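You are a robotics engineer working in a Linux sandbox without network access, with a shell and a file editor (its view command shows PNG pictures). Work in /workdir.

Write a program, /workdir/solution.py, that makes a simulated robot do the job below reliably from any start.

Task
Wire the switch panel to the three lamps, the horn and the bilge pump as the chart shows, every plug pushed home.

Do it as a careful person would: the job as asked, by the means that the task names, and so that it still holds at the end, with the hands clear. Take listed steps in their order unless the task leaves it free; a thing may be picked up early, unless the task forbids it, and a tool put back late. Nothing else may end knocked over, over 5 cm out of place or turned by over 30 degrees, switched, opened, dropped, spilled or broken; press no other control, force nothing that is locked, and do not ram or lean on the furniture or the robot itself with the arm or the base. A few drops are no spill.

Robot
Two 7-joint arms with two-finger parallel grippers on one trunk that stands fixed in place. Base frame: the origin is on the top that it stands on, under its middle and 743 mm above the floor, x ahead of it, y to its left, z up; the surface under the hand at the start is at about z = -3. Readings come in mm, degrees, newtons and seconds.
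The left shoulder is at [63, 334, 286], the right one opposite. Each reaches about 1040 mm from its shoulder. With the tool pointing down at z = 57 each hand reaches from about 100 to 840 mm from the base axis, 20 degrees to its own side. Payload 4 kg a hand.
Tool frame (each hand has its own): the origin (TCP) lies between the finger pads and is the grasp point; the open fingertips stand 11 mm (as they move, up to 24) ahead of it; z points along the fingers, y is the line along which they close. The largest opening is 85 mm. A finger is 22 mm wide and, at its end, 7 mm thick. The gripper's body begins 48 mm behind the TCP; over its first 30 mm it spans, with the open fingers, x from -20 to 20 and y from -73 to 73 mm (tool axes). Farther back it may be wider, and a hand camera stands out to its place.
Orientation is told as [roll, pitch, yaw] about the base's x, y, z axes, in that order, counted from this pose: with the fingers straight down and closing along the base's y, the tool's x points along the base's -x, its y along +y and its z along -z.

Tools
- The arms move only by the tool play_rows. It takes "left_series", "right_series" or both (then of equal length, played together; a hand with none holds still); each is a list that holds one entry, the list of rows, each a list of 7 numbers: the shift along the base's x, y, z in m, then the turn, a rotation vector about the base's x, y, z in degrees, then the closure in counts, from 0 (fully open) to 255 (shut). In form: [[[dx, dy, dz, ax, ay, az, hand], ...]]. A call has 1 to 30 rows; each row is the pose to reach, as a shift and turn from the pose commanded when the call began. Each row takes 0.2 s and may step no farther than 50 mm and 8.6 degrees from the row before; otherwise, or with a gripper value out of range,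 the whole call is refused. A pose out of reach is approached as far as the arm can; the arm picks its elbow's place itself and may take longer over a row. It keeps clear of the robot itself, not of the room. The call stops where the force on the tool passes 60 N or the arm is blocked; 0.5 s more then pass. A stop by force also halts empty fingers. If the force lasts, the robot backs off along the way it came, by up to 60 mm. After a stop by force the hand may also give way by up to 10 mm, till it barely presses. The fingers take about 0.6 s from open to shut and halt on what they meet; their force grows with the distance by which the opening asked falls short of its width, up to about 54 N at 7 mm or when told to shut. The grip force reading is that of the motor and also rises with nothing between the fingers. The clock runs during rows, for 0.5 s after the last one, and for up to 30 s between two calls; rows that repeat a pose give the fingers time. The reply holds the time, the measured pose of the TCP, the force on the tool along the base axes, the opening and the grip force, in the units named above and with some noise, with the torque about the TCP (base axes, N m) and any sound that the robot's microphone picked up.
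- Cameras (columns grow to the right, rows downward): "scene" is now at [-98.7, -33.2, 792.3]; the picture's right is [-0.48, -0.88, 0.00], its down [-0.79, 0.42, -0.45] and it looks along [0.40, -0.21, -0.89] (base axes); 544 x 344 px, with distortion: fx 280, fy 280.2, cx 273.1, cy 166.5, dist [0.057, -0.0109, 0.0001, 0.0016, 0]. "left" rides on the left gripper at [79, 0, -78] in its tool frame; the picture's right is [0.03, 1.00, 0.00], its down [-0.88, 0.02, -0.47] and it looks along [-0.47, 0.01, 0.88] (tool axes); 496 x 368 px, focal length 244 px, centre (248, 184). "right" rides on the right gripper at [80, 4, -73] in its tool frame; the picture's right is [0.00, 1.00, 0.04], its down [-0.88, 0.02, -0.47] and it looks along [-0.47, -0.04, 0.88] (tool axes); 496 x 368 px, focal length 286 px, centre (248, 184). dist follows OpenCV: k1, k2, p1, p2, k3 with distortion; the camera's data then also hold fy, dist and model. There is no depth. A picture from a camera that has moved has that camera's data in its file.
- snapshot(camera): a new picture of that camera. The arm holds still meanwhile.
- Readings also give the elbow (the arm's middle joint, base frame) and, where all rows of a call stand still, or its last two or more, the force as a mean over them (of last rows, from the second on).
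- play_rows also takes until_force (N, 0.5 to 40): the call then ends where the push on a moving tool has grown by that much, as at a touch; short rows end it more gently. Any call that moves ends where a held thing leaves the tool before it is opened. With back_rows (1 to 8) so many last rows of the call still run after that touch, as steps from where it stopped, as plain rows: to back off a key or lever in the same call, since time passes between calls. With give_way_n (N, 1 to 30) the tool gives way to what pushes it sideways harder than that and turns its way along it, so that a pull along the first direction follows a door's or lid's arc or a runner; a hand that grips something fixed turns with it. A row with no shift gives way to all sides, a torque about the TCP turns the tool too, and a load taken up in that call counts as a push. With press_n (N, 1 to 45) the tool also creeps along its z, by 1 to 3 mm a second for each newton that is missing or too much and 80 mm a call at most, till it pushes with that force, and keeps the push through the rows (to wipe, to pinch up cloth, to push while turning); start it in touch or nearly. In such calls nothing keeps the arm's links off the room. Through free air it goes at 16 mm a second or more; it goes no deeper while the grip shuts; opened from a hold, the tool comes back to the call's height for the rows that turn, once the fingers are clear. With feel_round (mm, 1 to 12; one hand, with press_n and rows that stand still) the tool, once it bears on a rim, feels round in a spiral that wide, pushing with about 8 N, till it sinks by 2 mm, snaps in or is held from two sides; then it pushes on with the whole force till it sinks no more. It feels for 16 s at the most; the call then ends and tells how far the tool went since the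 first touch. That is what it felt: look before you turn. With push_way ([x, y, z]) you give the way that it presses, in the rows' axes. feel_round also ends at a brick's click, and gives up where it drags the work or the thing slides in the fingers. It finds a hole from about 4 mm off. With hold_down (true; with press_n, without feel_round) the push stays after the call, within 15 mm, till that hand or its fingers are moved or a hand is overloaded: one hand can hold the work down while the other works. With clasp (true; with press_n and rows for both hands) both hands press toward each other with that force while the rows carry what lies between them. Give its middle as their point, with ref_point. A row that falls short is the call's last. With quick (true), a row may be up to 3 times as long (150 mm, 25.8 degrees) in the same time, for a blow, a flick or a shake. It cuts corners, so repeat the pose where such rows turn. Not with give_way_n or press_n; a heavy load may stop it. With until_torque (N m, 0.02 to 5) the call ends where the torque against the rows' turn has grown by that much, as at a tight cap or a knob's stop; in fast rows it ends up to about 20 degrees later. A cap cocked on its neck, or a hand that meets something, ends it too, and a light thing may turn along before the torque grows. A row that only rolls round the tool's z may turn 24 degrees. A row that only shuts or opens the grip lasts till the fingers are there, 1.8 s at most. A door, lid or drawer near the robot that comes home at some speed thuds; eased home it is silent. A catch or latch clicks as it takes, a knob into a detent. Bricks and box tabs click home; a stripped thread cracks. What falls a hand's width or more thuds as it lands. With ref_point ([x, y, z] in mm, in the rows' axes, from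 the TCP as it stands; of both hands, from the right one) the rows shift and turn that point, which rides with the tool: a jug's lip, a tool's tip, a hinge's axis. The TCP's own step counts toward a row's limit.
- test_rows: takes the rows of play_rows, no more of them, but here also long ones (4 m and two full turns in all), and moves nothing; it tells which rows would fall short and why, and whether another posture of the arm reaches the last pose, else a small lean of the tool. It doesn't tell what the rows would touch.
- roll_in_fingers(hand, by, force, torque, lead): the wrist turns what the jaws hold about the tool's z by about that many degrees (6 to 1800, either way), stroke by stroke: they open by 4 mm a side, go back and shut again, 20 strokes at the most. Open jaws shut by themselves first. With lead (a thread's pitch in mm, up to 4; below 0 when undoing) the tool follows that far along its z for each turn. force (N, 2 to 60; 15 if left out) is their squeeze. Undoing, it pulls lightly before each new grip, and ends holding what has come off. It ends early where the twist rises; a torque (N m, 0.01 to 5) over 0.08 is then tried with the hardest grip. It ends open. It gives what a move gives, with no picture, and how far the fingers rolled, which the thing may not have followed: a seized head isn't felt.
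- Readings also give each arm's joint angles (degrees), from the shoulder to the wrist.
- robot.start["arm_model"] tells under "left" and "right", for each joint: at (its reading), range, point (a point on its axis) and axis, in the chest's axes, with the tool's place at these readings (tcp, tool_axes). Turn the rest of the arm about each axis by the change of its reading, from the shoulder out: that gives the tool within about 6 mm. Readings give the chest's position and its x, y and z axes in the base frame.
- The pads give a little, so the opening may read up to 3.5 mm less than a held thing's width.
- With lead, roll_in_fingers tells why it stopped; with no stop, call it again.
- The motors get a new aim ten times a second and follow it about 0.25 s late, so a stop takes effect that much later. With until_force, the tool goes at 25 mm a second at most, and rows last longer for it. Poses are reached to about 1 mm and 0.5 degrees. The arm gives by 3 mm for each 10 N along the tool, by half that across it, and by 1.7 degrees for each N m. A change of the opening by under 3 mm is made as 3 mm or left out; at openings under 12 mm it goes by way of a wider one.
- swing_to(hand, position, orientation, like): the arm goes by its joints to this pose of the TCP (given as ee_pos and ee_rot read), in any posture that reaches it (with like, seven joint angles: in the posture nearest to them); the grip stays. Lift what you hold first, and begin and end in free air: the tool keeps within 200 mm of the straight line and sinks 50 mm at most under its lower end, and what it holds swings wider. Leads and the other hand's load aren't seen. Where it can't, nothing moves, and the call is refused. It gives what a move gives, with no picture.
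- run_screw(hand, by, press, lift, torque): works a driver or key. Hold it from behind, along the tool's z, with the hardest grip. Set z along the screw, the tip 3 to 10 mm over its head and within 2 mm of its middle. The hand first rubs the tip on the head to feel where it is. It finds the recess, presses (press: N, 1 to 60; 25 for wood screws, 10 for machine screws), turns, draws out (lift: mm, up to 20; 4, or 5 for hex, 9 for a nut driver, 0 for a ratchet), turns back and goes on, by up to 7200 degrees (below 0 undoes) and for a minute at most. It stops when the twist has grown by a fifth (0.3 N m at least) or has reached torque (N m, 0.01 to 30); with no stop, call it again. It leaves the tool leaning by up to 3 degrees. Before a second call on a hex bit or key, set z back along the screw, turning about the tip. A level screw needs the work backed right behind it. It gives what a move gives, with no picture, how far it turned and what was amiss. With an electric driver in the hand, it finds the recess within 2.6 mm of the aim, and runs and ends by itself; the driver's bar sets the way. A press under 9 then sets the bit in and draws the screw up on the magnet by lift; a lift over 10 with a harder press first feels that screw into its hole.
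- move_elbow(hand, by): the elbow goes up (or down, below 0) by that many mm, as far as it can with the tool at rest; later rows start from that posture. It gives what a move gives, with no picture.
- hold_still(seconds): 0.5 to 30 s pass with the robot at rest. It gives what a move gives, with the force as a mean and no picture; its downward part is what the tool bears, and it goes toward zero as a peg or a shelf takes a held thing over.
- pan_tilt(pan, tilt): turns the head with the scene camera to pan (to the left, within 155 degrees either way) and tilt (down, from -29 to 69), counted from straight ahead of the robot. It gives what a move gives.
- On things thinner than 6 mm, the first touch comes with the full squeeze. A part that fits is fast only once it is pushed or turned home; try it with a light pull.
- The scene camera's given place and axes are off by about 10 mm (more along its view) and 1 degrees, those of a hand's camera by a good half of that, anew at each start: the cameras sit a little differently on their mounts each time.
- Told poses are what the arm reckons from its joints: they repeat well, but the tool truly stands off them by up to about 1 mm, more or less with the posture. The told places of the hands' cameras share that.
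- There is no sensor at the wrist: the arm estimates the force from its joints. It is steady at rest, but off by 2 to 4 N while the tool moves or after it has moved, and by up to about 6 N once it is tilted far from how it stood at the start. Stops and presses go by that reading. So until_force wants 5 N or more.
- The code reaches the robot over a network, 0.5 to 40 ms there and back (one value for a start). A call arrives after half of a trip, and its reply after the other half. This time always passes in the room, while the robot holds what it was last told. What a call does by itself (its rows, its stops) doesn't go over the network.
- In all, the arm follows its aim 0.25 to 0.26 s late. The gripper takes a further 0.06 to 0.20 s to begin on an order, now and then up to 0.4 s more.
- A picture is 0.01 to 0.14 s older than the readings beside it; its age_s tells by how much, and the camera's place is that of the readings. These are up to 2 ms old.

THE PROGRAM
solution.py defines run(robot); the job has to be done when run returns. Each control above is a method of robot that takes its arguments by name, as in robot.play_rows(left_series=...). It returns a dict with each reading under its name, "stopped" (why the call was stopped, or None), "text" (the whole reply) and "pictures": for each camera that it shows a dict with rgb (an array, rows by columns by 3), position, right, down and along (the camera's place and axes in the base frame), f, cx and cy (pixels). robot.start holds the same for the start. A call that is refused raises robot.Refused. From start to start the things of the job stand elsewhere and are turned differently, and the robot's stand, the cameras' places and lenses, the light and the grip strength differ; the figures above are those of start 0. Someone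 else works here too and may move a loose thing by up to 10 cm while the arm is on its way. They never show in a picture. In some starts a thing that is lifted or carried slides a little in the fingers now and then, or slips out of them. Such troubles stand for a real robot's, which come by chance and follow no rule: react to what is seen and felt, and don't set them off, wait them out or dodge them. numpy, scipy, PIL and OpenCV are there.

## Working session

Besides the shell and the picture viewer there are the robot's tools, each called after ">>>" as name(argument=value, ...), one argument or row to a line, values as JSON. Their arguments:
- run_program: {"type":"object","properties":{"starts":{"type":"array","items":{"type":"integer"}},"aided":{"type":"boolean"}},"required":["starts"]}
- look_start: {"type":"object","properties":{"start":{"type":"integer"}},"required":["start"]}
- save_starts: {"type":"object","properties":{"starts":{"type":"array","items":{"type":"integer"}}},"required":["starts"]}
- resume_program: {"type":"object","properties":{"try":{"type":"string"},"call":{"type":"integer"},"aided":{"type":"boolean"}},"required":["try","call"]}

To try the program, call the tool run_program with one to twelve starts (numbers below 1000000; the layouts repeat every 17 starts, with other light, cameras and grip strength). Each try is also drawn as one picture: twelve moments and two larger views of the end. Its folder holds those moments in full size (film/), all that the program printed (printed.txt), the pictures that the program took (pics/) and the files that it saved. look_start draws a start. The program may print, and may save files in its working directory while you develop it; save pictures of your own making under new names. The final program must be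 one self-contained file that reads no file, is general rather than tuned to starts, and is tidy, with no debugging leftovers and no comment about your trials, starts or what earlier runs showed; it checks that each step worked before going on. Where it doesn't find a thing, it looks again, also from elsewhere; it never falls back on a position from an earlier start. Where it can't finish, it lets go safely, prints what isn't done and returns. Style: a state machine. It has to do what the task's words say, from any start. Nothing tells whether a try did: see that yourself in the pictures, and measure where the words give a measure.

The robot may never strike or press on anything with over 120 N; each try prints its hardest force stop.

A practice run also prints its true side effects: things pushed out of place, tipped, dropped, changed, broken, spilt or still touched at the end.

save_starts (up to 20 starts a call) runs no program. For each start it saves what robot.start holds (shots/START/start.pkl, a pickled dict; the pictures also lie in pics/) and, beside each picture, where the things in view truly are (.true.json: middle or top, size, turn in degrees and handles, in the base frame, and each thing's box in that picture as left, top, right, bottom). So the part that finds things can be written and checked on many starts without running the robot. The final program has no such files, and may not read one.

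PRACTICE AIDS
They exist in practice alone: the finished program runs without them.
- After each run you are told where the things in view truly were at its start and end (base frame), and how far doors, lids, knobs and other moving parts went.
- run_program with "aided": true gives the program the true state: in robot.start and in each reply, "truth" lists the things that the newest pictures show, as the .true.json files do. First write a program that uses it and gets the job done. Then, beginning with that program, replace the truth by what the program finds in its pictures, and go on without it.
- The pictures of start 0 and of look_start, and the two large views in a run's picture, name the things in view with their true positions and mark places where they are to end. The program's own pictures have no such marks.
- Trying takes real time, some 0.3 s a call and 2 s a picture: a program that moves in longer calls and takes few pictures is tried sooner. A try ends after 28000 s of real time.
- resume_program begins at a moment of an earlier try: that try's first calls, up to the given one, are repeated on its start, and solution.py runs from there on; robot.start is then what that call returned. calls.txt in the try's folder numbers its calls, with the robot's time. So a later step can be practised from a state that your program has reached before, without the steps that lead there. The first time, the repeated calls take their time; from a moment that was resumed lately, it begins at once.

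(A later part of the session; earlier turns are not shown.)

View /workdir/view/a.png

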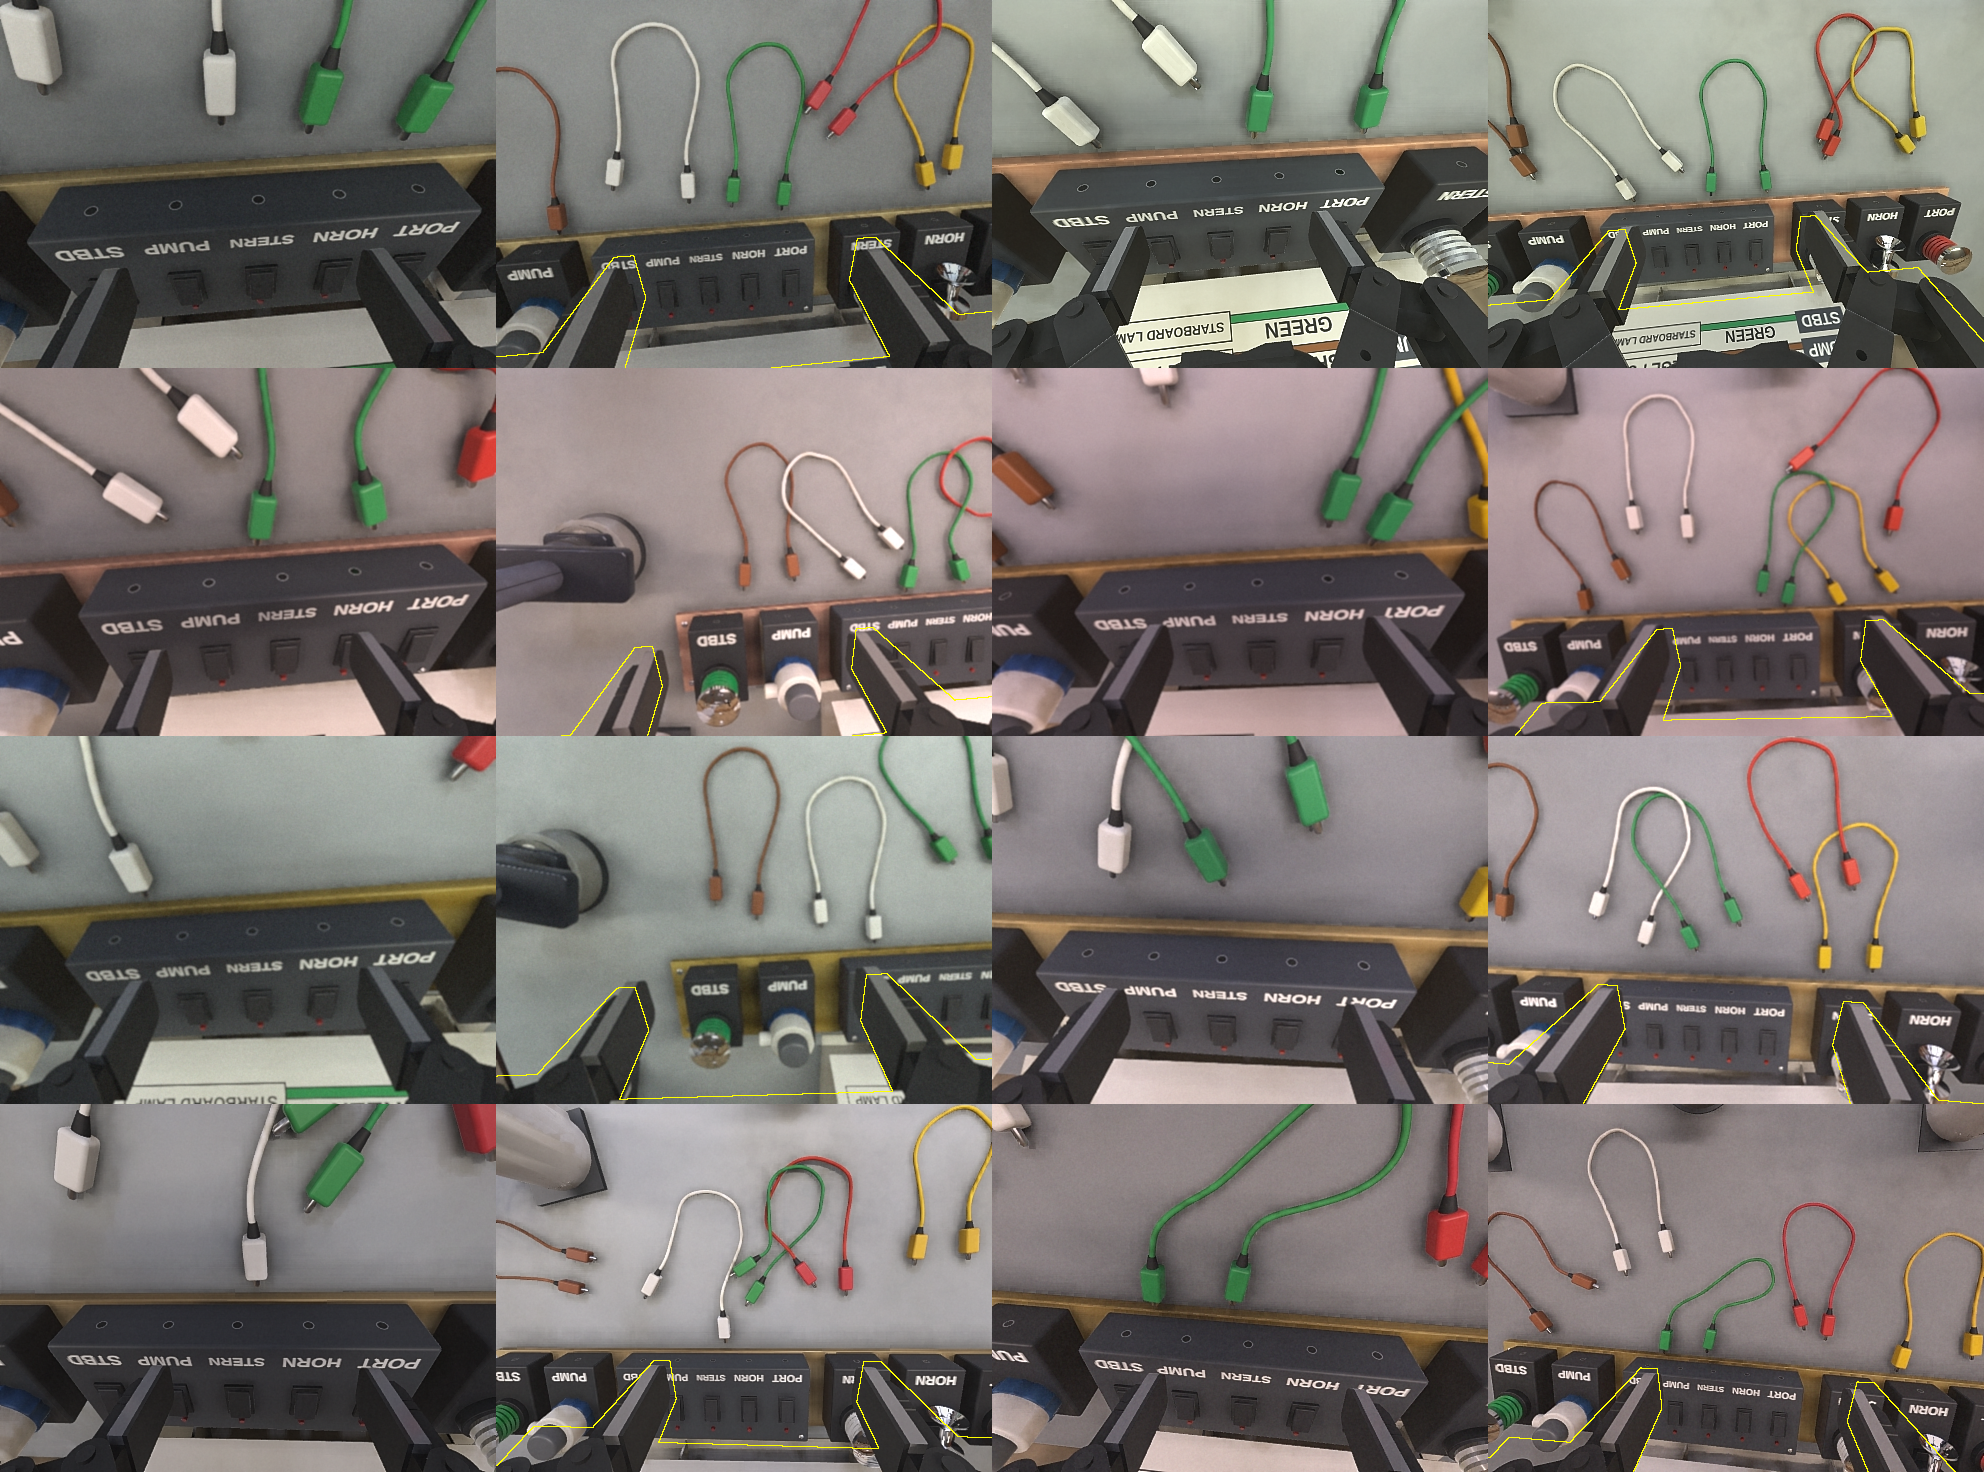

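```bash
cd /workdir && ls -R src dev | head -50 && cat src/00_head.py src/10_geometry.py
```

```text
dev:
build.sh
collect.py
debug.py
exp_base.py
geo.py
mont.py
sol.py
sum.py
t1.py
t_board.py

src:
00_head.py
10_geometry.py
20_arm.py
30_board.py
"""Wire the switch panel to the lamps, the horn and the bilge pump as the chart shows.

Units are mm, degrees, newtons and seconds. The board frame has its origin on the table under
the middle of the panel's front face, x into the sockets, y to the left and z up.
"""
import itertools
from dataclasses import dataclass, field, replace

import cv2
import numpy as np
from scipy import ndimage, optimize
from scipy.spatial import cKDTree
from scipy.spatial.transform import Rotation

HANDS = ("left", "right")
COLOURS = ("red", "yellow", "white", "brown", "green")


class Trouble(Exception):
    """A step did not work."""


# ---------------------------------------------------------------------------- geometry

TOOL_DOWN = np.diag([-1.0, 1.0, -1.0])
UP = np.array([0.0, 0.0, 1.0])


def turn(axes, *angles):
    return Rotation.from_euler(axes, angles if len(angles) > 1 else angles[0], degrees=True).as_matrix()


def tool_axes(heading, roll=0.0, pitch=0.0):
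    """Tool orientation for a plug along `heading`: rolled about the plug, pitched about the pads."""
    return turn("ZXY", heading, roll, pitch) @ TOOL_DOWN


def wrap(angle):
    return (np.asarray(angle) + 180.0) % 360.0 - 180.0


def along(heading):
    return np.array([np.cos(np.radians(heading)), np.sin(np.radians(heading)), 0.0])


def heading_of(vector):
    return float(np.degrees(np.arctan2(vector[1], vector[0])))


def angle_between(axes_a, axes_b):
    return float(np.degrees(Rotation.from_matrix(axes_a @ axes_b.T).magnitude()))


def box(xs, ys, zs):
    return np.array(list(itertools.product(xs, ys, zs)), float)


def lattice(origin, row_step, column_step, rows, columns):
    """Points of a flat grid in space, rows by columns by 3."""
    return (np.asarray(origin, float) + np.arange(rows)[:, None, None] * np.asarray(row_step)
            + np.arange(columns)[None, :, None] * np.asarray(column_step))


def ramp(value, zero, one):
    return np.clip((value - zero) / (one - zero), 0.0, 1.0)


def fill_hull(canvas, pixels, value, smooth=False):
    hull = cv2.convexHull(np.round(np.clip(pixels, -8000, 8000) * 16).astype(np.int32))
    cv2.fillConvexPoly(canvas, hull, value, cv2.LINE_AA if smooth else cv2.LINE_8, 4)


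def climb(score, start, steps, halvings):
    """Pattern search for the highest score; returns the best parameters and their score."""
    best, steps = np.array(start, float), np.array(steps, float)
    top = score(best)
    for _ in range(halvings):
        for _ in range(12):
            before = top
            for index, sign in itertools.product(np.flatnonzero(steps), (1, -1)):
                trial = best.copy()
                trial[index] += sign * steps[index]
                value = score(trial)
                if value > top:
                    best, top = trial, value
            if top == before:
                break
        steps /= 2
    return best, top


@dataclass
class View:
    """A picture with its camera; the columns of `axes` are its right, down and along."""
    rgb: np.ndarray
    position: np.ndarray
    axes: np.ndarray
    focal: np.ndarray
    centre: np.ndarray
    dist: np.ndarray
    hand: str = None
    tcp: np.ndarray = None
    tool: np.ndarray = None
    gap: float = None

    @classmethod
    def of(cls, picture, **more):
        axes = np.column_stack([picture[key] for key in ("right", "down", "along")])
        return cls(np.ascontiguousarray(picture["rgb"], np.uint8), np.array(picture["position"], float), axes,
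                   np.array([picture["f"], picture.get("fy", picture["f"])], float),
                   np.array([picture["cx"], picture["cy"]], float) - 0.5,
                   np.array(picture.get("dist", np.zeros(5)), float), **more)

    def corrected(self, mount):
        """This view with the camera shifted and turned on its bracket by `mount` (tool axes)."""
        twist = Rotation.from_rotvec(self.tool @ mount[3:], degrees=True).as_matrix()
        return replace(self, position=self.position + self.tool @ mount[:3], axes=twist @ self.axes)

    def depth(self, points):
        return (points - self.position) @ self.axes[:, 2]

    def project(self, points):
        local = (points - self.position) @ self.axes
        flat = local[..., :2] / np.maximum(local[..., 2:], 1.0)
        if self.dist.any():
            k1, k2, p1, p2, k3 = self.dist
            x, y = flat[..., 0], flat[..., 1]
            r2 = np.minimum(x * x + y * y, 3.0)
            gain = 1 + r2 * (k1 + r2 * (k2 + r2 * k3))
            flat = np.stack([x * gain + 2 * p1 * x * y + p2 * (r2 + 2 * x * x),
                             y * gain + 2 * p2 * x * y + p1 * (r2 + 2 * y * y)], -1)
        return flat * self.focal + self.centre

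    def sample(self, image, points, outside=0.0):
        """Values of `image` (in this view's pixels) at a grid of points in space."""
        pixels = self.project(points).astype(np.float32)
        return cv2.remap(image, pixels[..., 0], pixels[..., 1], cv2.INTER_LINEAR,
                         borderMode=cv2.BORDER_CONSTANT, borderValue=(outside,) * 4)

    def outline(self, solids):
        """Mask of the pixels covered by convex solids, each given by its corners."""
        canvas = np.zeros(self.rgb.shape[:2], np.uint8)
        for corners in solids:
            depth = self.depth(corners)
            ahead = depth > 10
            if not ahead.any():
                continue
            near, far = corners[~ahead][:, None], corners[ahead][None]
            share = (10 - depth[~ahead][:, None]) / (depth[ahead][None] - depth[~ahead][:, None])
            cut = (near + share[..., None] * (far - near)).reshape(-1, 3)
            fill_hull(canvas, self.project(np.vstack([corners[ahead], cut])), 1)
        return canvas > 0
```

```bash
cd /workdir && cat src/20_arm.py src/30_board.py
```

```text
# ---------------------------------------------------------------------------- the arms

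SHOULDERS = {"left": np.array([60.0, 330.0, 286.0]), "right": np.array([60.0, -330.0, 286.0])}
UPPER_ARM, FOREARM, WRIST_TO_TCP = 421.0, 314.4, 309.6
WRIST_RANGE = (262.0, 715.0)
FULL_GAP = 85.0
ELBOW_OUT = 25.0


def finger_reach(gap):
    """How far the fingertips stand ahead of the TCP at this opening."""
    return float(np.interp(gap, (0, 15, 31, 52, 68, 85), (24.4, 24.4, 23.6, 20.8, 16.9, 11.0)))


def gripper_solids(tcp, tool, gap, margin=0.0):
    """The fingers and the gripper's body as convex solids."""
    half, tip = gap / 2, finger_reach(gap) + margin
    solids = [box((-38, 38), (-45, 45), (-140, -48 + margin))]
    for side in (-1, 1):
        def level(width, inner, outer, z):
            return box((-width - margin, width + margin), (side * (inner - margin), side * (outer + margin)), (z,))
        solids.append(np.vstack([level(11, half, half + 7, tip), level(11, half, half + 14, tip - 38)]))
        solids.append(np.vstack([level(14, half, half + 30, tip - 37), level(19, half / 3, 66, -72)]))
    return [tcp + corners @ tool.T for corners in solids]


def robot_solids(readings):
    """The mast and both arms as generous convex solids."""
    ball = np.vstack([np.eye(3), -np.eye(3), box(*[(-0.6, 0.6)] * 3)])
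    limbs = [(np.zeros(3), 200 * UP, 80), (np.array([-30.0, 0.0, 0.0]), np.array([-600.0, 0.0, 0.0]), 150)]
    for hand in HANDS:
        shoulder, elbow = SHOULDERS[hand], np.array(readings[hand + "_elbow"])
        tcp = np.array(readings[hand + "_ee_pos"])
        ahead = (turn("xyz", *readings[hand + "_ee_rot"]) @ TOOL_DOWN)[:, 2]
        wrist = tcp - WRIST_TO_TCP * ahead
        limbs += [(shoulder * (1, 1, 0), shoulder, 85), (shoulder, elbow, 65), (elbow, wrist, 60),
                  (wrist, tcp, 55), (tcp - 150 * ahead, tcp - 40 * ahead, 100)]
    return [np.vstack([a + radius * ball, b + radius * ball]) for a, b, radius in limbs]


def wrist_distance(hand, position, tool):
    return float(np.linalg.norm(position - WRIST_TO_TCP * tool[:, 2] - SHOULDERS[hand]))


def joints_for(hand, position, tool, swivel, flipped):
    """Approximate joint angles for a pose, with the elbow swung outward by `swivel`."""
    if hand == "right":
        mirror = np.diag([1.0, -1.0, 1.0])
        position, tool = mirror @ position, mirror @ tool @ mirror
    wrist = position - WRIST_TO_TCP * tool[:, 2] - SHOULDERS["left"]
    distance = np.linalg.norm(wrist)
    line = wrist / distance
    foot = min((UPPER_ARM ** 2 - FOREARM ** 2 + distance ** 2) / (2 * distance), UPPER_ARM - 1)
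    upward = UP - line * line[2]
    upward = Rotation.from_rotvec(-swivel * line, degrees=True).apply(upward / np.linalg.norm(upward))
    elbow = line * foot + upward * np.sqrt(UPPER_ARM ** 2 - foot ** 2)
    q1, q2 = heading_of(elbow), np.degrees(np.arccos(elbow[2] / UPPER_ARM))
    forearm = turn("ZY", q1, q2).T @ (wrist - elbow)
    q3, q4 = heading_of(forearm), np.degrees(np.arccos(forearm[2] / np.linalg.norm(forearm)))
    rest = (turn("ZY", q1, q2) @ turn("ZY", q3, q4)).T @ tool
    q5, q6 = heading_of(rest[:, 2]), np.degrees(np.arccos(np.clip(rest[2, 2], -1, 1)))
    q7 = heading_of((rest[2, 0], -rest[2, 1]))
    if flipped:
        q5, q6, q7 = q5 + 180, -q6, q7 + 180
    return wrap([-q1, q2, q3, q4, q5, q6, q7])


@dataclass
class Pose:
    position: np.ndarray
    heading: float
    roll: float = 0.0
    pitch: float = 0.0

    @property
    def axes(self):
        return tool_axes(self.heading, self.roll, self.pitch)

    def shifted(self, by):
        return replace(self, position=self.position + by)

    def at_height(self, z):
        return replace(self, position=np.array([*self.position[:2], z]))


class Rig:
    """The robot and its latest readings."""

    def __init__(self, robot):
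        self.robot = robot
        self.readings = dict(robot.start)

    def call(self, control, **arguments):
        try:
            reply = getattr(self.robot, control)(**arguments)
        except self.robot.Refused as refusal:
            raise Trouble(f"{control} was refused: {refusal}") from refusal
        if "clock" in reply:
            self.readings = reply
        trace_call(control, arguments, reply)  # DEBUG
        return reply

    def look_from_head(self):
        return View.of(self.call("snapshot", camera="scene")["pictures"]["scene"])

    def turn_head(self, target):
        line = target - np.array(self.robot.start["pictures"]["scene"]["position"])
        tilt = np.degrees(np.arctan2(-line[2], np.linalg.norm(line[:2])))
        self.call("pan_tilt", pan=heading_of(line), tilt=float(min(tilt, 68.0)))


class Arm:
    """One arm with its gripper and hand camera."""

    def __init__(self, rig, hand):
        self.rig, self.hand = rig, hand
        self.side = 1.0 if hand == "left" else -1.0
        self.shoulder = SHOULDERS[hand]
        self.asked_gap = FULL_GAP
        self.mount = np.zeros(6)
        self.aim_position, self.aim_axes = self.position, self.axes
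        self.pose = self.measured_pose()
        self.camera_place = (rig.robot.start["pictures"][hand]["position"] - self.position) @ self.axes

    def reading(self, name):
        return np.array(self.rig.readings[f"{self.hand}_{name}"], float)

    @property
    def position(self):
        return self.reading("ee_pos")

    @property
    def axes(self):
        return turn("xyz", *self.reading("ee_rot")) @ TOOL_DOWN

    @property
    def gap(self):
        return float(self.reading("finger_gap"))

    @property
    def force(self):
        return self.reading("contact_force")

    def measured_pose(self):
        heading, roll, pitch = Rotation.from_matrix(self.axes @ TOOL_DOWN).as_euler("ZXY", degrees=True)
        return Pose(self.position, heading, roll, pitch)

    def wound(self, pose):
        """The same pose with its heading counted within the wrist's turning range."""
        middle = heading_of(pose.position - self.shoulder) - 25 * self.side
        return replace(pose, heading=middle + float(wrap(pose.heading - middle)))

    def reaches(self, pose):
        """Whether the wrist is in range and the hand and its camera clear the mast and both arm bases."""
        axes = pose.axes
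        if not WRIST_RANGE[0] <= wrist_distance(self.hand, pose.position, axes) <= WRIST_RANGE[1]:
            return False
        rim = pose.position + np.array([(0, 50, -70), (0, -50, -70), (90, 0, -80), (55, 45, -165),
                                        (55, -45, -165), (-40, 0, -150)]) @ axes.T
        posts = np.array([SHOULDERS["left"][:2], SHOULDERS["right"][:2], (0.0, 0.0)])
        return np.linalg.norm(rim[:, None, :2] - posts, axis=-1).min() > 85

    def leaned(self, pose):
        """The pose's axes, leaned just enough about the TCP to keep the wrist in range."""
        axes = pose.axes
        for _ in range(45):
            distance = wrist_distance(self.hand, pose.position, axes)
            missing = np.clip(distance, *WRIST_RANGE) - distance
            if abs(missing) < 0.2:
                break
            pivot = np.cross(pose.position - self.shoulder, axes[:, 2])
            angle = np.clip(missing / WRIST_TO_TCP, -0.02, 0.02)
            axes = Rotation.from_rotvec(pivot / np.linalg.norm(pivot) * angle).as_matrix() @ axes
        return axes

    def viewpoint(self, target, distance, heading, roll, pitch, off_axis):
        """The pose from which the camera sees `target` at `off_axis` degrees from the tool's z."""
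        sight = np.array([-np.sin(np.radians(off_axis)), 0.0, np.cos(np.radians(off_axis))])
        axes = tool_axes(heading, roll, pitch)
        return Pose(target - axes @ (self.camera_place + distance * sight), heading, roll, pitch)

    def route(self, poses, step, turn_step=7.0):
        """Steps of at most one row each through the poses, as (pose, axes)."""
        steps, last, last_axes = [], self.pose, self.aim_axes
        for pose in map(self.wound, poses):
            start = np.array([*last.position, last.heading, last.roll, last.pitch])
            change = np.array([*pose.position, pose.heading, pose.roll, pose.pitch]) - start
            count = int(np.ceil(max(np.linalg.norm(change[:3]) / step, np.linalg.norm(change[3:]) / turn_step, 1)))
            for share in np.arange(1, count + 1) / count:
                values = start + share * change
                last = Pose(values[:3], *values[3:])
                swing = Rotation.from_matrix(self.leaned(last) @ last_axes.T).as_rotvec(degrees=True)
                parts = max(int(np.ceil(np.linalg.norm(swing) / 8.2)), 1)
                before = steps[-1][0].position if steps else self.pose.position
                for part in np.arange(1, parts + 1) / parts:
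                    axes = Rotation.from_rotvec(swing * part, degrees=True).as_matrix() @ last_axes
                    steps.append((replace(last, position=before + part * (last.position - before)), axes))
                last_axes = steps[-1][1]
        return steps

    def series(self, steps):
        counts = 255 if self.asked_gap <= 0 else int(np.clip(round((85.4 - self.asked_gap) / 0.336), 0, 255))
        rows = [[*((pose.position - self.aim_position) / 1000).tolist(),
                 *Rotation.from_matrix(axes @ self.aim_axes.T).as_rotvec(degrees=True).tolist(), counts]
                for pose, axes in steps]
        return {self.hand + "_series": [rows]}

    def play(self, steps, **options):
        """Play up to 30 rows; True if the last one was reached with no stop."""
        reply = self.rig.call("play_rows", **self.series(steps), **options)
        self.pose, self.aim_axes = steps[-1]
        self.aim_position = self.pose.position
        if reply.get("stopped") or "out of reach" in reply["text"]:
            nearest = min(steps, key=lambda step: np.linalg.norm(step[0].position - self.position)
                          + angle_between(step[1], self.axes))[0]
            self.take_measured_pose(nearest.heading)
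            return False
        return True

    def take_measured_pose(self, near_heading):
        self.aim_position, self.aim_axes = self.position, self.axes
        pose = self.measured_pose()
        self.pose = replace(pose, heading=near_heading + float(wrap(pose.heading - near_heading)))

    def move(self, *poses, gap=None, step=40.0, **options):
        """Go through the poses; True if the last one was reached."""
        self.asked_gap = self.asked_gap if gap is None else gap
        steps = self.route(poses, step)
        if not all(self.play(steps[first:first + 30], **options) for first in range(0, len(steps), 30)):
            return False
        # Stops leave the robot's aim slightly off the one kept here; the readings pull it back.
        miss = self.position - self.aim_position
        twist = Rotation.from_matrix(self.axes @ self.aim_axes.T).as_rotvec()
        self.aim_position = self.aim_position + 0.35 * miss
        self.aim_axes = Rotation.from_rotvec(0.35 * twist).as_matrix() @ self.aim_axes
        return np.linalg.norm(miss) < 6

    def stay(self, rows, **options):
        return self.play([(replace(self.pose, position=self.aim_position), self.aim_axes)] * rows, **options)

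    def set_gap(self, gap):
        self.asked_gap = gap
        self.stay(2)

    def swing(self, pose, swivel, flipped):
        axes = pose.axes
        self.rig.call("swing_to", hand=self.hand, position=pose.position.tolist(),
                      orientation=Rotation.from_matrix(axes @ TOOL_DOWN).as_euler("xyz", degrees=True).tolist(),
                      like=joints_for(self.hand, pose.position, axes, swivel, flipped).tolist())
        self.take_measured_pose(self.wound(pose).heading)

    def look(self):
        picture = self.rig.call("snapshot", camera=self.hand)["pictures"][self.hand]
        view = View.of(picture, hand=self.hand, tcp=self.position, tool=self.axes, gap=self.gap)
        return view.corrected(self.mount)


# ---------------------------------------------------------------------------- the board

# The board's shape at its nominal size; its place, heading and scale are measured.
PANEL_SOCKETS = (96.0, 48.0, 0.0, -48.0, -96.0)
DEVICE_SOCKETS = (382.0, 290.0, 198.0, -198.0, -290.0)
SOCKETS = PANEL_SOCKETS + DEVICE_SOCKETS
BLOCKS = [(0.0, 122.0)] + [(y, 34.0) for y in DEVICE_SOCKETS]
BLOCK_DEPTH, BLOCK_TOP, SOCKET_HEIGHT, RING_RADIUS = 104.0, 58.0, 38.0, 3.3
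PLANK = ((-11.0, 115.0), (-350.0, 442.0), (0.0, 12.0))


@dataclass
class Board:
    origin: np.ndarray
    heading: float
    scale: float = 1.0

    def world(self, points):
        return self.origin + np.asarray(points, float) @ turn("z", self.heading).T

    def local(self, points):
        return (np.asarray(points, float) - self.origin) @ turn("z", self.heading)

    def shape(self, points):
        """Where points of the nominal shape are."""
        return self.world(np.asarray(points, float) * self.scale)

    def sockets(self):
        return self.shape([(0.0, y, SOCKET_HEIGHT) for y in SOCKETS])

    def blocks(self):
        return self.shape([box((0, BLOCK_DEPTH), (y - half, y + half), (PLANK[2][1], BLOCK_TOP))
                           for y, half in BLOCKS])

    def labels(self):
        return self.shape([box((9, 18), (y - 19, y + 19), (BLOCK_TOP,)) for y in SOCKETS])

    def fittings(self):
        return self.shape([box((42, 96), (y - 25, y + 25), (BLOCK_TOP, 112)) for y in DEVICE_SOCKETS])

    def plank(self, margin=0.0):
        return self.shape(box(*[(low - margin, high + margin) for low, high in PLANK[:2]], PLANK[2]))


def board_guesses(view, shade, seen, count=4):
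    """Places of long dark bars on the table, as (x, y, heading) of either front."""
    cell, size = 8.0, 240
    middle = np.array([400.0, 0.0, 40.0])
    pattern = np.full((26, 104), -1.0, np.float32)
    pattern[5:21, 7:97] = 1.0
    pattern -= pattern.mean()
    dark = (ramp(shade, 0.8, 0.5) * 2 - 1).astype(np.float32) * seen
    found = []
    for heading in np.arange(-90.0, 90.0, 2.5):
        ahead, left = along(heading) * cell, along(heading + 90) * cell
        grid = lattice(middle - (ahead + left) * size / 2, ahead, left, size, size)
        match = cv2.filter2D(view.sample(dark, grid), -1, pattern, borderType=cv2.BORDER_CONSTANT)
        match[np.linalg.norm(grid - middle, axis=-1) > 500] = -np.inf
        best = np.unravel_index(np.argmax(match), match.shape)
        found.append((match[best], grid[best], heading))
    bars = []
    for _, centre, heading in sorted(found, key=lambda item: -item[0]):
        if all(np.linalg.norm(centre - c) > 90 or abs(wrap(2 * (heading - h))) > 30 for c, h in bars):
            bars.append((centre, heading))
    return [(*(centre - 50 * along(front) - 46 * along(front + 90))[:2], front)
            for centre, heading in bars[:count] for front in (heading, float(wrap(heading + 180)))]


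def find_board(view, readings):
    """The board's rough pose from a scene picture, or None."""
    seen = ~view.outline(robot_solids(readings))
    red = cv2.GaussianBlur(view.rgb[..., 0].astype(np.float32), (0, 0), 0.7)
    table = view.outline([box((120, 500), (-250, 250), (0,))]) & seen
    if table.sum() < 200:
        return None
    shade = red / np.percentile(red[table], 60)
    dark = ramp(shade, 0.9, 0.45)
    plain = (np.abs(shade - cv2.blur(shade, (7, 7))) < 0.05) & (shade > 0.65)
    lettering = np.minimum(cv2.morphologyEx(shade, cv2.MORPH_TOPHAT, np.ones((7, 7), np.uint8)), 0.4) / 0.4
    tint = view.rgb / np.median(view.rgb[table], axis=0)
    vivid = np.ptp(tint, axis=-1) > 0.4 * tint.max(axis=-1) + 0.1

    def board_at(p):
        return Board(np.array([p[0], p[1], -5.0]), p[2], p[3])

    def likeness(p, zone):
        board, canvas = board_at(p), np.zeros(shade.shape, np.uint8)
        for pixels in view.project(board.blocks()):
            fill_hull(canvas, pixels, 255, smooth=True)
        for pixels in (*view.project(board.fittings()), *view.project(board.labels())):
            fill_hull(canvas, pixels, 110, smooth=True)
        model = canvas[zone].astype(float)
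        return np.corrcoef(model, dark[zone])[0, 1] - 2 * (p[3] - 1) ** 2 if model.std() > 0 else -1.0

    results = []
    for guess in board_guesses(view, shade, seen):
        rough = board_at((*guess, 1.0))
        zone = view.outline([rough.shape(box((-50, 135), (-420, 510), (0, BLOCK_TOP)))]) & seen
        front = view.outline([rough.shape(box((-260, -50), (-200, 280), (0,)))]) & seen
        if zone.sum() > 500 and front.sum() > 200 and dark[zone].std() > 0:
            best, score = climb(lambda p: likeness(p, zone), (*guess, 1.0), (12, 12, 2, 0.03), 4)
            labels = view.outline(board_at(best).labels()) & seen
            lettered = lettering[labels].sum() / (labels.sum() + 40)
            leads = min(vivid[front].mean(), 0.02) / 0.02
            results.append((score + plain[front].mean() + lettered + 0.3 * leads, score, best))
    if not results:
        return None
    _, score, best = max(results, key=lambda item: item[0])
    DEBUG['board'] = sorted([(round(a, 2), round(b, 2)) for a, b, _ in results])[::-1][:3]  # DEBUG
    return board_at(best) if score > 0.55 else None
```

```bash
cd /workdir && cat dev/build.sh dev/debug.py dev/collect.py dev/mont.py; ls runs; ls runs/007_start3; cat runs/007_start3/log.txt | head -80
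```

```text
#!/bin/bash
# dev/build.sh [final|EXTRA.py] : solution.py from src/*.py; lines ending in "# DEBUG" and dev/debug.py only in dev builds
cd /workdir
if [ "$1" = final ]; then cat src/*.py | grep -v '# DEBUG$' > solution.py
else cat src/*.py dev/debug.py $1 > solution.py; fi
cat src/*.py dev/debug.py > dev/sol.py
python3 -m py_compile solution.py

import pickle as _pickle, time as _time, os as _os, dataclasses as _dc
np.set_printoptions(precision=1, suppress=True, linewidth=200)
DEBUG = {'n': 0, 'truth': None, 'pic': 0}
def log(*a):
    if DEBUG.get('live'):
        with open('log.txt', 'a') as f: print(*a, file=f)
    elif DEBUG.get('echo'): print(*a)
def plain(o):
    if _dc.is_dataclass(o): return {'__cls': type(o).__name__, **{k: plain(v) for k, v in vars(o).items()}}
    if isinstance(o, dict): return {k: plain(v) for k, v in o.items()}
    if isinstance(o, (list, tuple)): return type(o)(plain(v) for v in o)
    return o
def unplain(o):
    if isinstance(o, dict):
        d = {k: unplain(v) for k, v in o.items() if k != '__cls'}
        if '__cls' in o:
            c = globals()[o['__cls']]; x = c.__new__(c); x.__dict__.update(d); return x
        return d
    if isinstance(o, (list, tuple)): return type(o)(unplain(v) for v in o)
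    return o
def keep(tag, **k):
    if DEBUG.get('live'):
        with open('kept.pkl', 'ab') as f: _pickle.dump(plain(dict(tag=tag, n=DEBUG['n'], truth=DEBUG['truth'], **k)), f)
def kept(run):
    out = []
    with open(f'{run}/kept.pkl', 'rb') as f:
        while True:
            try: out.append(unplain(_pickle.load(f)))
            except (EOFError, _pickle.UnpicklingError): return out
def trace_call(control, a, r):
    DEBUG['n'] += 1
    if r.get('truth'): DEBUG['truth'] = r['truth']
    if 'clock' not in r: return
    h = a.get('hand') or ('left' if 'left_series' in a else 'right')
    extra = {k: v for k, v in r.items() if 'heard' in k or 'went' in k or 'reach' in k}
    log(f"   #{DEBUG['n']} t{r['clock']} {control[:5]} {h[0]}", r[h+'_ee_pos'], r[h+'_ee_rot'], 'F', r[h+'_contact_force'], 'g', r[h+'_finger_gap'],
        [k for k in a if 'series' not in k and control == 'play_rows'] or '', (r['stopped'] or '')[:110], extra or '')
def run(robot):
    DEBUG['live']=True
    rig=Rig(robot);arms={h:Arm(rig,h) for h in HANDS}
    b=find_board(View.of(robot.start['pictures']['scene']),robot.start);keep('board',board=b)
    T=[t for t in robot.start['truth']];keep('start',things=T)
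    used=[a for a in arms.values() if b.local(a.shoulder)[0]<0]
    park={}
    for a in arms.values():
        if a in used: park[a]=Pose(a.shoulder*(1,1,0)+340*along(35*a.side)+350*UP,35*a.side*.5)
        else: park[a]=Pose(a.shoulder*(1,1,0)+300*along(-12*a.side)+430*UP,0)
    for a in sorted(arms.values(),key=lambda a:-a.side*a.position[1]):
        t=_time.time()
        if a in used:
            try:a.swing(park[a],25,True)
            except Trouble as e: print(e);return
        else:a.move(park[a])
        log(a.reading('joint angles'),_time.time()-t)
    rig.turn_head(b.world([0,46,0]));v=rig.look_from_head();b=find_board(v,rig.readings);keep('scene',view=v,board=b)
    for a in used:
        first=True
        for y,views in [(0,[(0,0,-15,180),(35,0,-15,180),(-35,0,-15,180),(0,25,-15,190),(0,-25,-15,190),(0,0,-30,230)])]+[(y,None) for y in (290,-220) if len(used)==1 or y*a.side>0]:
            tg=b.shape([0,y,SOCKET_HEIGHT])
            if views is None:
                c=sorted(itertools.product((0,-20,20,-40,40),(0,-12,12,-24,24),(-25,-15,-5,5),(180,)),key=lambda c:abs(c[0])*.5+abs(c[1])+abs(c[2]+15))
                views=[k for k in c if a.reaches(a.viewpoint(tg,k[3],b.heading+k[0],k[1],k[2],32))][:1]
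            for h,r,p,d in views:
                P=a.viewpoint(tg,d,b.heading+h,r,p,32);log(y,h,r,p,a.reaches(P))
                a.move(*([P.at_height(200)] if first else []),P);first=False
                keep('socket',view=a.look(),y=y)
        for y in (-230,45,320):
            if len(used)==2 and y*a.side<0:continue
            P=a.viewpoint(b.world([-130,y,0]),350,b.heading,0,10,17);a.move(P,gap=85);keep('over',view=a.look(),y=y)
        if a is used[0]:
            P=a.viewpoint(b.world([210,45,145]),370,b.heading,0,-25,19);a.move(P);keep('chart',view=a.look())
        a.move(a.pose.shifted(-100*along(b.heading)).at_height(250))
        for t in T:
            if 'plug' not in t['name']:continue
            P=Pose(np.array(t['centre'])+70*UP,t['yaw']+90)
            if a.reaches(P) and (len(used)==1 or t['centre'][1]*a.side>0):
                a.move(P,gap=32);keep('close',view=a.look(),plug=t)
        a.move(a.pose.at_height(220),park[a],gap=85)
import sys,cv2,numpy as np
def mont(files,out,cols=3,scale=1.0):
    ims=[cv2.imread(f) if isinstance(f,str) else f for f in files]
    ims=[cv2.resize(i,None,fx=scale,fy=scale,interpolation=cv2.INTER_CUBIC if scale>1 else cv2.INTER_AREA) for i in ims]
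    h=max(i.shape[0] for i in ims); w=max(i.shape[1] for i in ims)
    rows=(len(ims)+cols-1)//cols
    M=np.zeros((rows*h,cols*w,3),np.uint8)
    for k,i in enumerate(ims):
        if i.ndim==2: i=cv2.cvtColor(i,cv2.COLOR_GRAY2BGR)
        M[k//cols*h:k//cols*h+i.shape[0],k%cols*w:k%cols*w+i.shape[1]]=i
    cv2.imwrite(out,M)
if __name__=='__main__':
    mont(sys.argv[4:],sys.argv[1],int(sys.argv[2]),float(sys.argv[3]))
003_start0
004_start0
005_start0
006_start0
006_start14
007_start10
007_start1003
007_start14
007_start3
007_start4
007_start5
007_start6
007_start8
calls.txt
film
film.png
kept.pkl
log.txt
pics
printed.txt
solution.py
   #1 t14.0 swing r [339.2, -524.9, 349.5] [-0.1, 0.1, -17.4] F [0.8, -0.1, 1.0] g 85.1   
[ -97.3   24.   -89.2   92.9 -155.9  -87.1  -10.5] 10.129768133163452
   #2 t26.1 swing l [338.6, 524.9, 349.8] [0.0, -0.1, 17.7] F [1.0, 0.7, -0.5] g 85.1   
[ -97.9   23.7  -89.3   93.  -156.2  -86.9  -10.3] 9.236017942428589
   #3 t27.2 pan_t r [339.2, -524.9, 349.6] [-0.1, 0.1, -17.4] F [0.8, -0.1, 0.9] g 85.1   
0 0 0 -15 True
   #5 t33.0 play_ l [374.8, -86.2, 102.0] [0.1, -14.8, 2.5] F [0.3, 1.1, 0.5] g 85.1   
0 35 0 -15 True
   #7 t34.7 play_ l [379.2, -105.9, 102.0] [0.2, -15.1, 37.6] F [-0.1, 0.6, -0.1] g 85.1   
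0 -35 0 -15 True
   #9 t37.5 play_ l [383.8, -65.1, 102.8] [-0.1, -14.8, -32.6] F [-0.2, 1.1, 0.6] g 85.1   
0 0 25 -15 True
   #11 t39.5 play_ l [368.6, -118.5, 104.3] [25.7, -13.7, -3.7] F [-1.1, 0.4, 0.0] g 85.1   
0 0 -25 -15 True
   #13 t42.0 play_ l [365.9, -53.7, 100.4] [-25.6, -13.6, 9.2] F [-0.7, 1.2, 0.9] g 85.1   
0 0 0 -30 True
   #15 t43.8 play_ l [314.3, -88.7, 113.8] [0.1, -29.9, 2.7] F [-0.3, 1.1, -0.2] g 85.1   
290 0 0 -15 True
   #17 t46.1 play_ l [361.3, 200.2, 102.4] [-0.2, -15.1, 2.7] F [-1.1, 0.4, -0.4] g 85.1   
   #19 t48.3 play_ l [301.1, -44.4, 253.6] [0.2, 10.0, 3.0] F [0.0, 1.9, 0.4] g 85.1   
   #21 t50.4 play_ l [287.0, 230.5, 253.7] [-0.2, 10.1, 2.8] F [-0.9, 0.1, -0.1] g 85.1   
   #23 t52.7 play_ l [465.0, -36.8, 370.0] [0.4, -24.5, 2.8] F [-0.8, 1.5, -0.8] g 85.1   
   #25 t54.1 play_ l [365.3, -41.2, 250.4] [0.2, -25.3, 2.3] F [0.4, 0.5, 0.6] g 85.1   
   #26 t56.0 play_ l [263.3, 148.5, 70.1] [-0.3, -0.1, -6.2] F [-0.8, 0.7, 1.1] g 32.3   
   #28 t57.9 play_ l [183.1, 20.6, 70.1] [0.0, 0.2, -52.0] F [-0.3, 2.4, 0.4] g 32.3   
   #30 t61.0 play_ l [352.4, 146.9, 70.6] [0.0, 0.2, 39.5] F [-1.4, 0.7, 0.1] g 32.3   
   #32 t62.0 play_ l [369.9, 76.2, 69.8] [0.1, -0.2, 29.7] F [-0.3, 0.8, -0.9] g 32.3   
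   #34 t63.9 play_ l [369.8, 8.1, 70.2] [-0.1, 0.0, -13.0] F [-0.2, 1.3, 0.3] g 32.3   
   #36 t68.0 play_ l [338.1, 526.1, 349.4] [-0.5, 0.1, 17.6] F [-1.6, 0.5, -0.3] g 84.7   
0 0 0 -15 True
   #37 t72.6 play_ r [375.9, -96.2, 107.0] [0.3, -15.1, 2.7] F [-0.6, 1.1, 0.8] g 85.1   
0 35 0 -15 True
   #39 t75.0 play_ r [385.6, -113.2, 106.0] [-0.1, -15.2, 37.8] F [0.5, -0.3, -0.1] g 85.1   
0 -35 0 -15 True
   #41 t77.8 play_ r [377.1, -73.9, 105.6] [0.2, -15.0, -32.6] F [-0.1, 0.5, -0.9] g 85.1   
0 0 25 -15 False
   #43 t80.2 play_ r [369.8, -128.9, 102.8] [25.5, -13.7, -3.5] F [0.2, 0.3, -1.1] g 85.1   
0 0 -25 -15 True
   #45 t83.5 play_ r [365.6, -60.8, 107.1] [-25.7, -13.4, 9.1] F [1.8, -0.6, 0.2] g 85.1   
0 0 0 -30 True
   #47 t85.3 play_ r [313.1, -98.0, 117.1] [0.0, -30.0, 2.6] F [-0.6, 1.5, -0.1] g 85.1   
-220 0 0 -15 True
   #49 t87.2 play_ r [386.0, -311.7, 105.3] [0.3, -14.8, 2.7] F [0.3, 0.6, -0.7] g 85.1   
   #51 t88.9 play_ r [315.8, -328.7, 257.3] [0.1, 9.7, 2.8] F [1.8, 0.0, 1.4] g 85.1   
   #53 t90.1 play_ r [214.9, -333.2, 249.6] [-0.1, 9.7, 2.8] F [2.0, 0.9, -0.5] g 85.1   
   #54 t92.2 play_ r [269.5, -136.5, 69.5] [-0.2, 0.4, 3.0] F [-0.4, -0.2, -0.3] g 31.7   
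   #56 t93.5 play_ r [333.5, -243.5, 70.6] [0.4, -0.2, 25.0] F [-0.1, 0.8, 0.5] g 31.7   
   #58 t94.6 play_ r [381.6, -306.3, 70.1] [0.1, 0.1, 3.7] F [0.8, 0.1, -0.2] g 31.7   
   #60 t96.5 play_ r [351.6, -28.7, 69.8] [-0.4, 0.2, -9.1] F [1.5, -0.8, -0.1] g 31.7   
   #62 t100.8 play_ r [338.3, -525.2, 350.2] [0.2, 0.1, -17.2] F [1.9, 1.1, 0.7] g 84.7   
```

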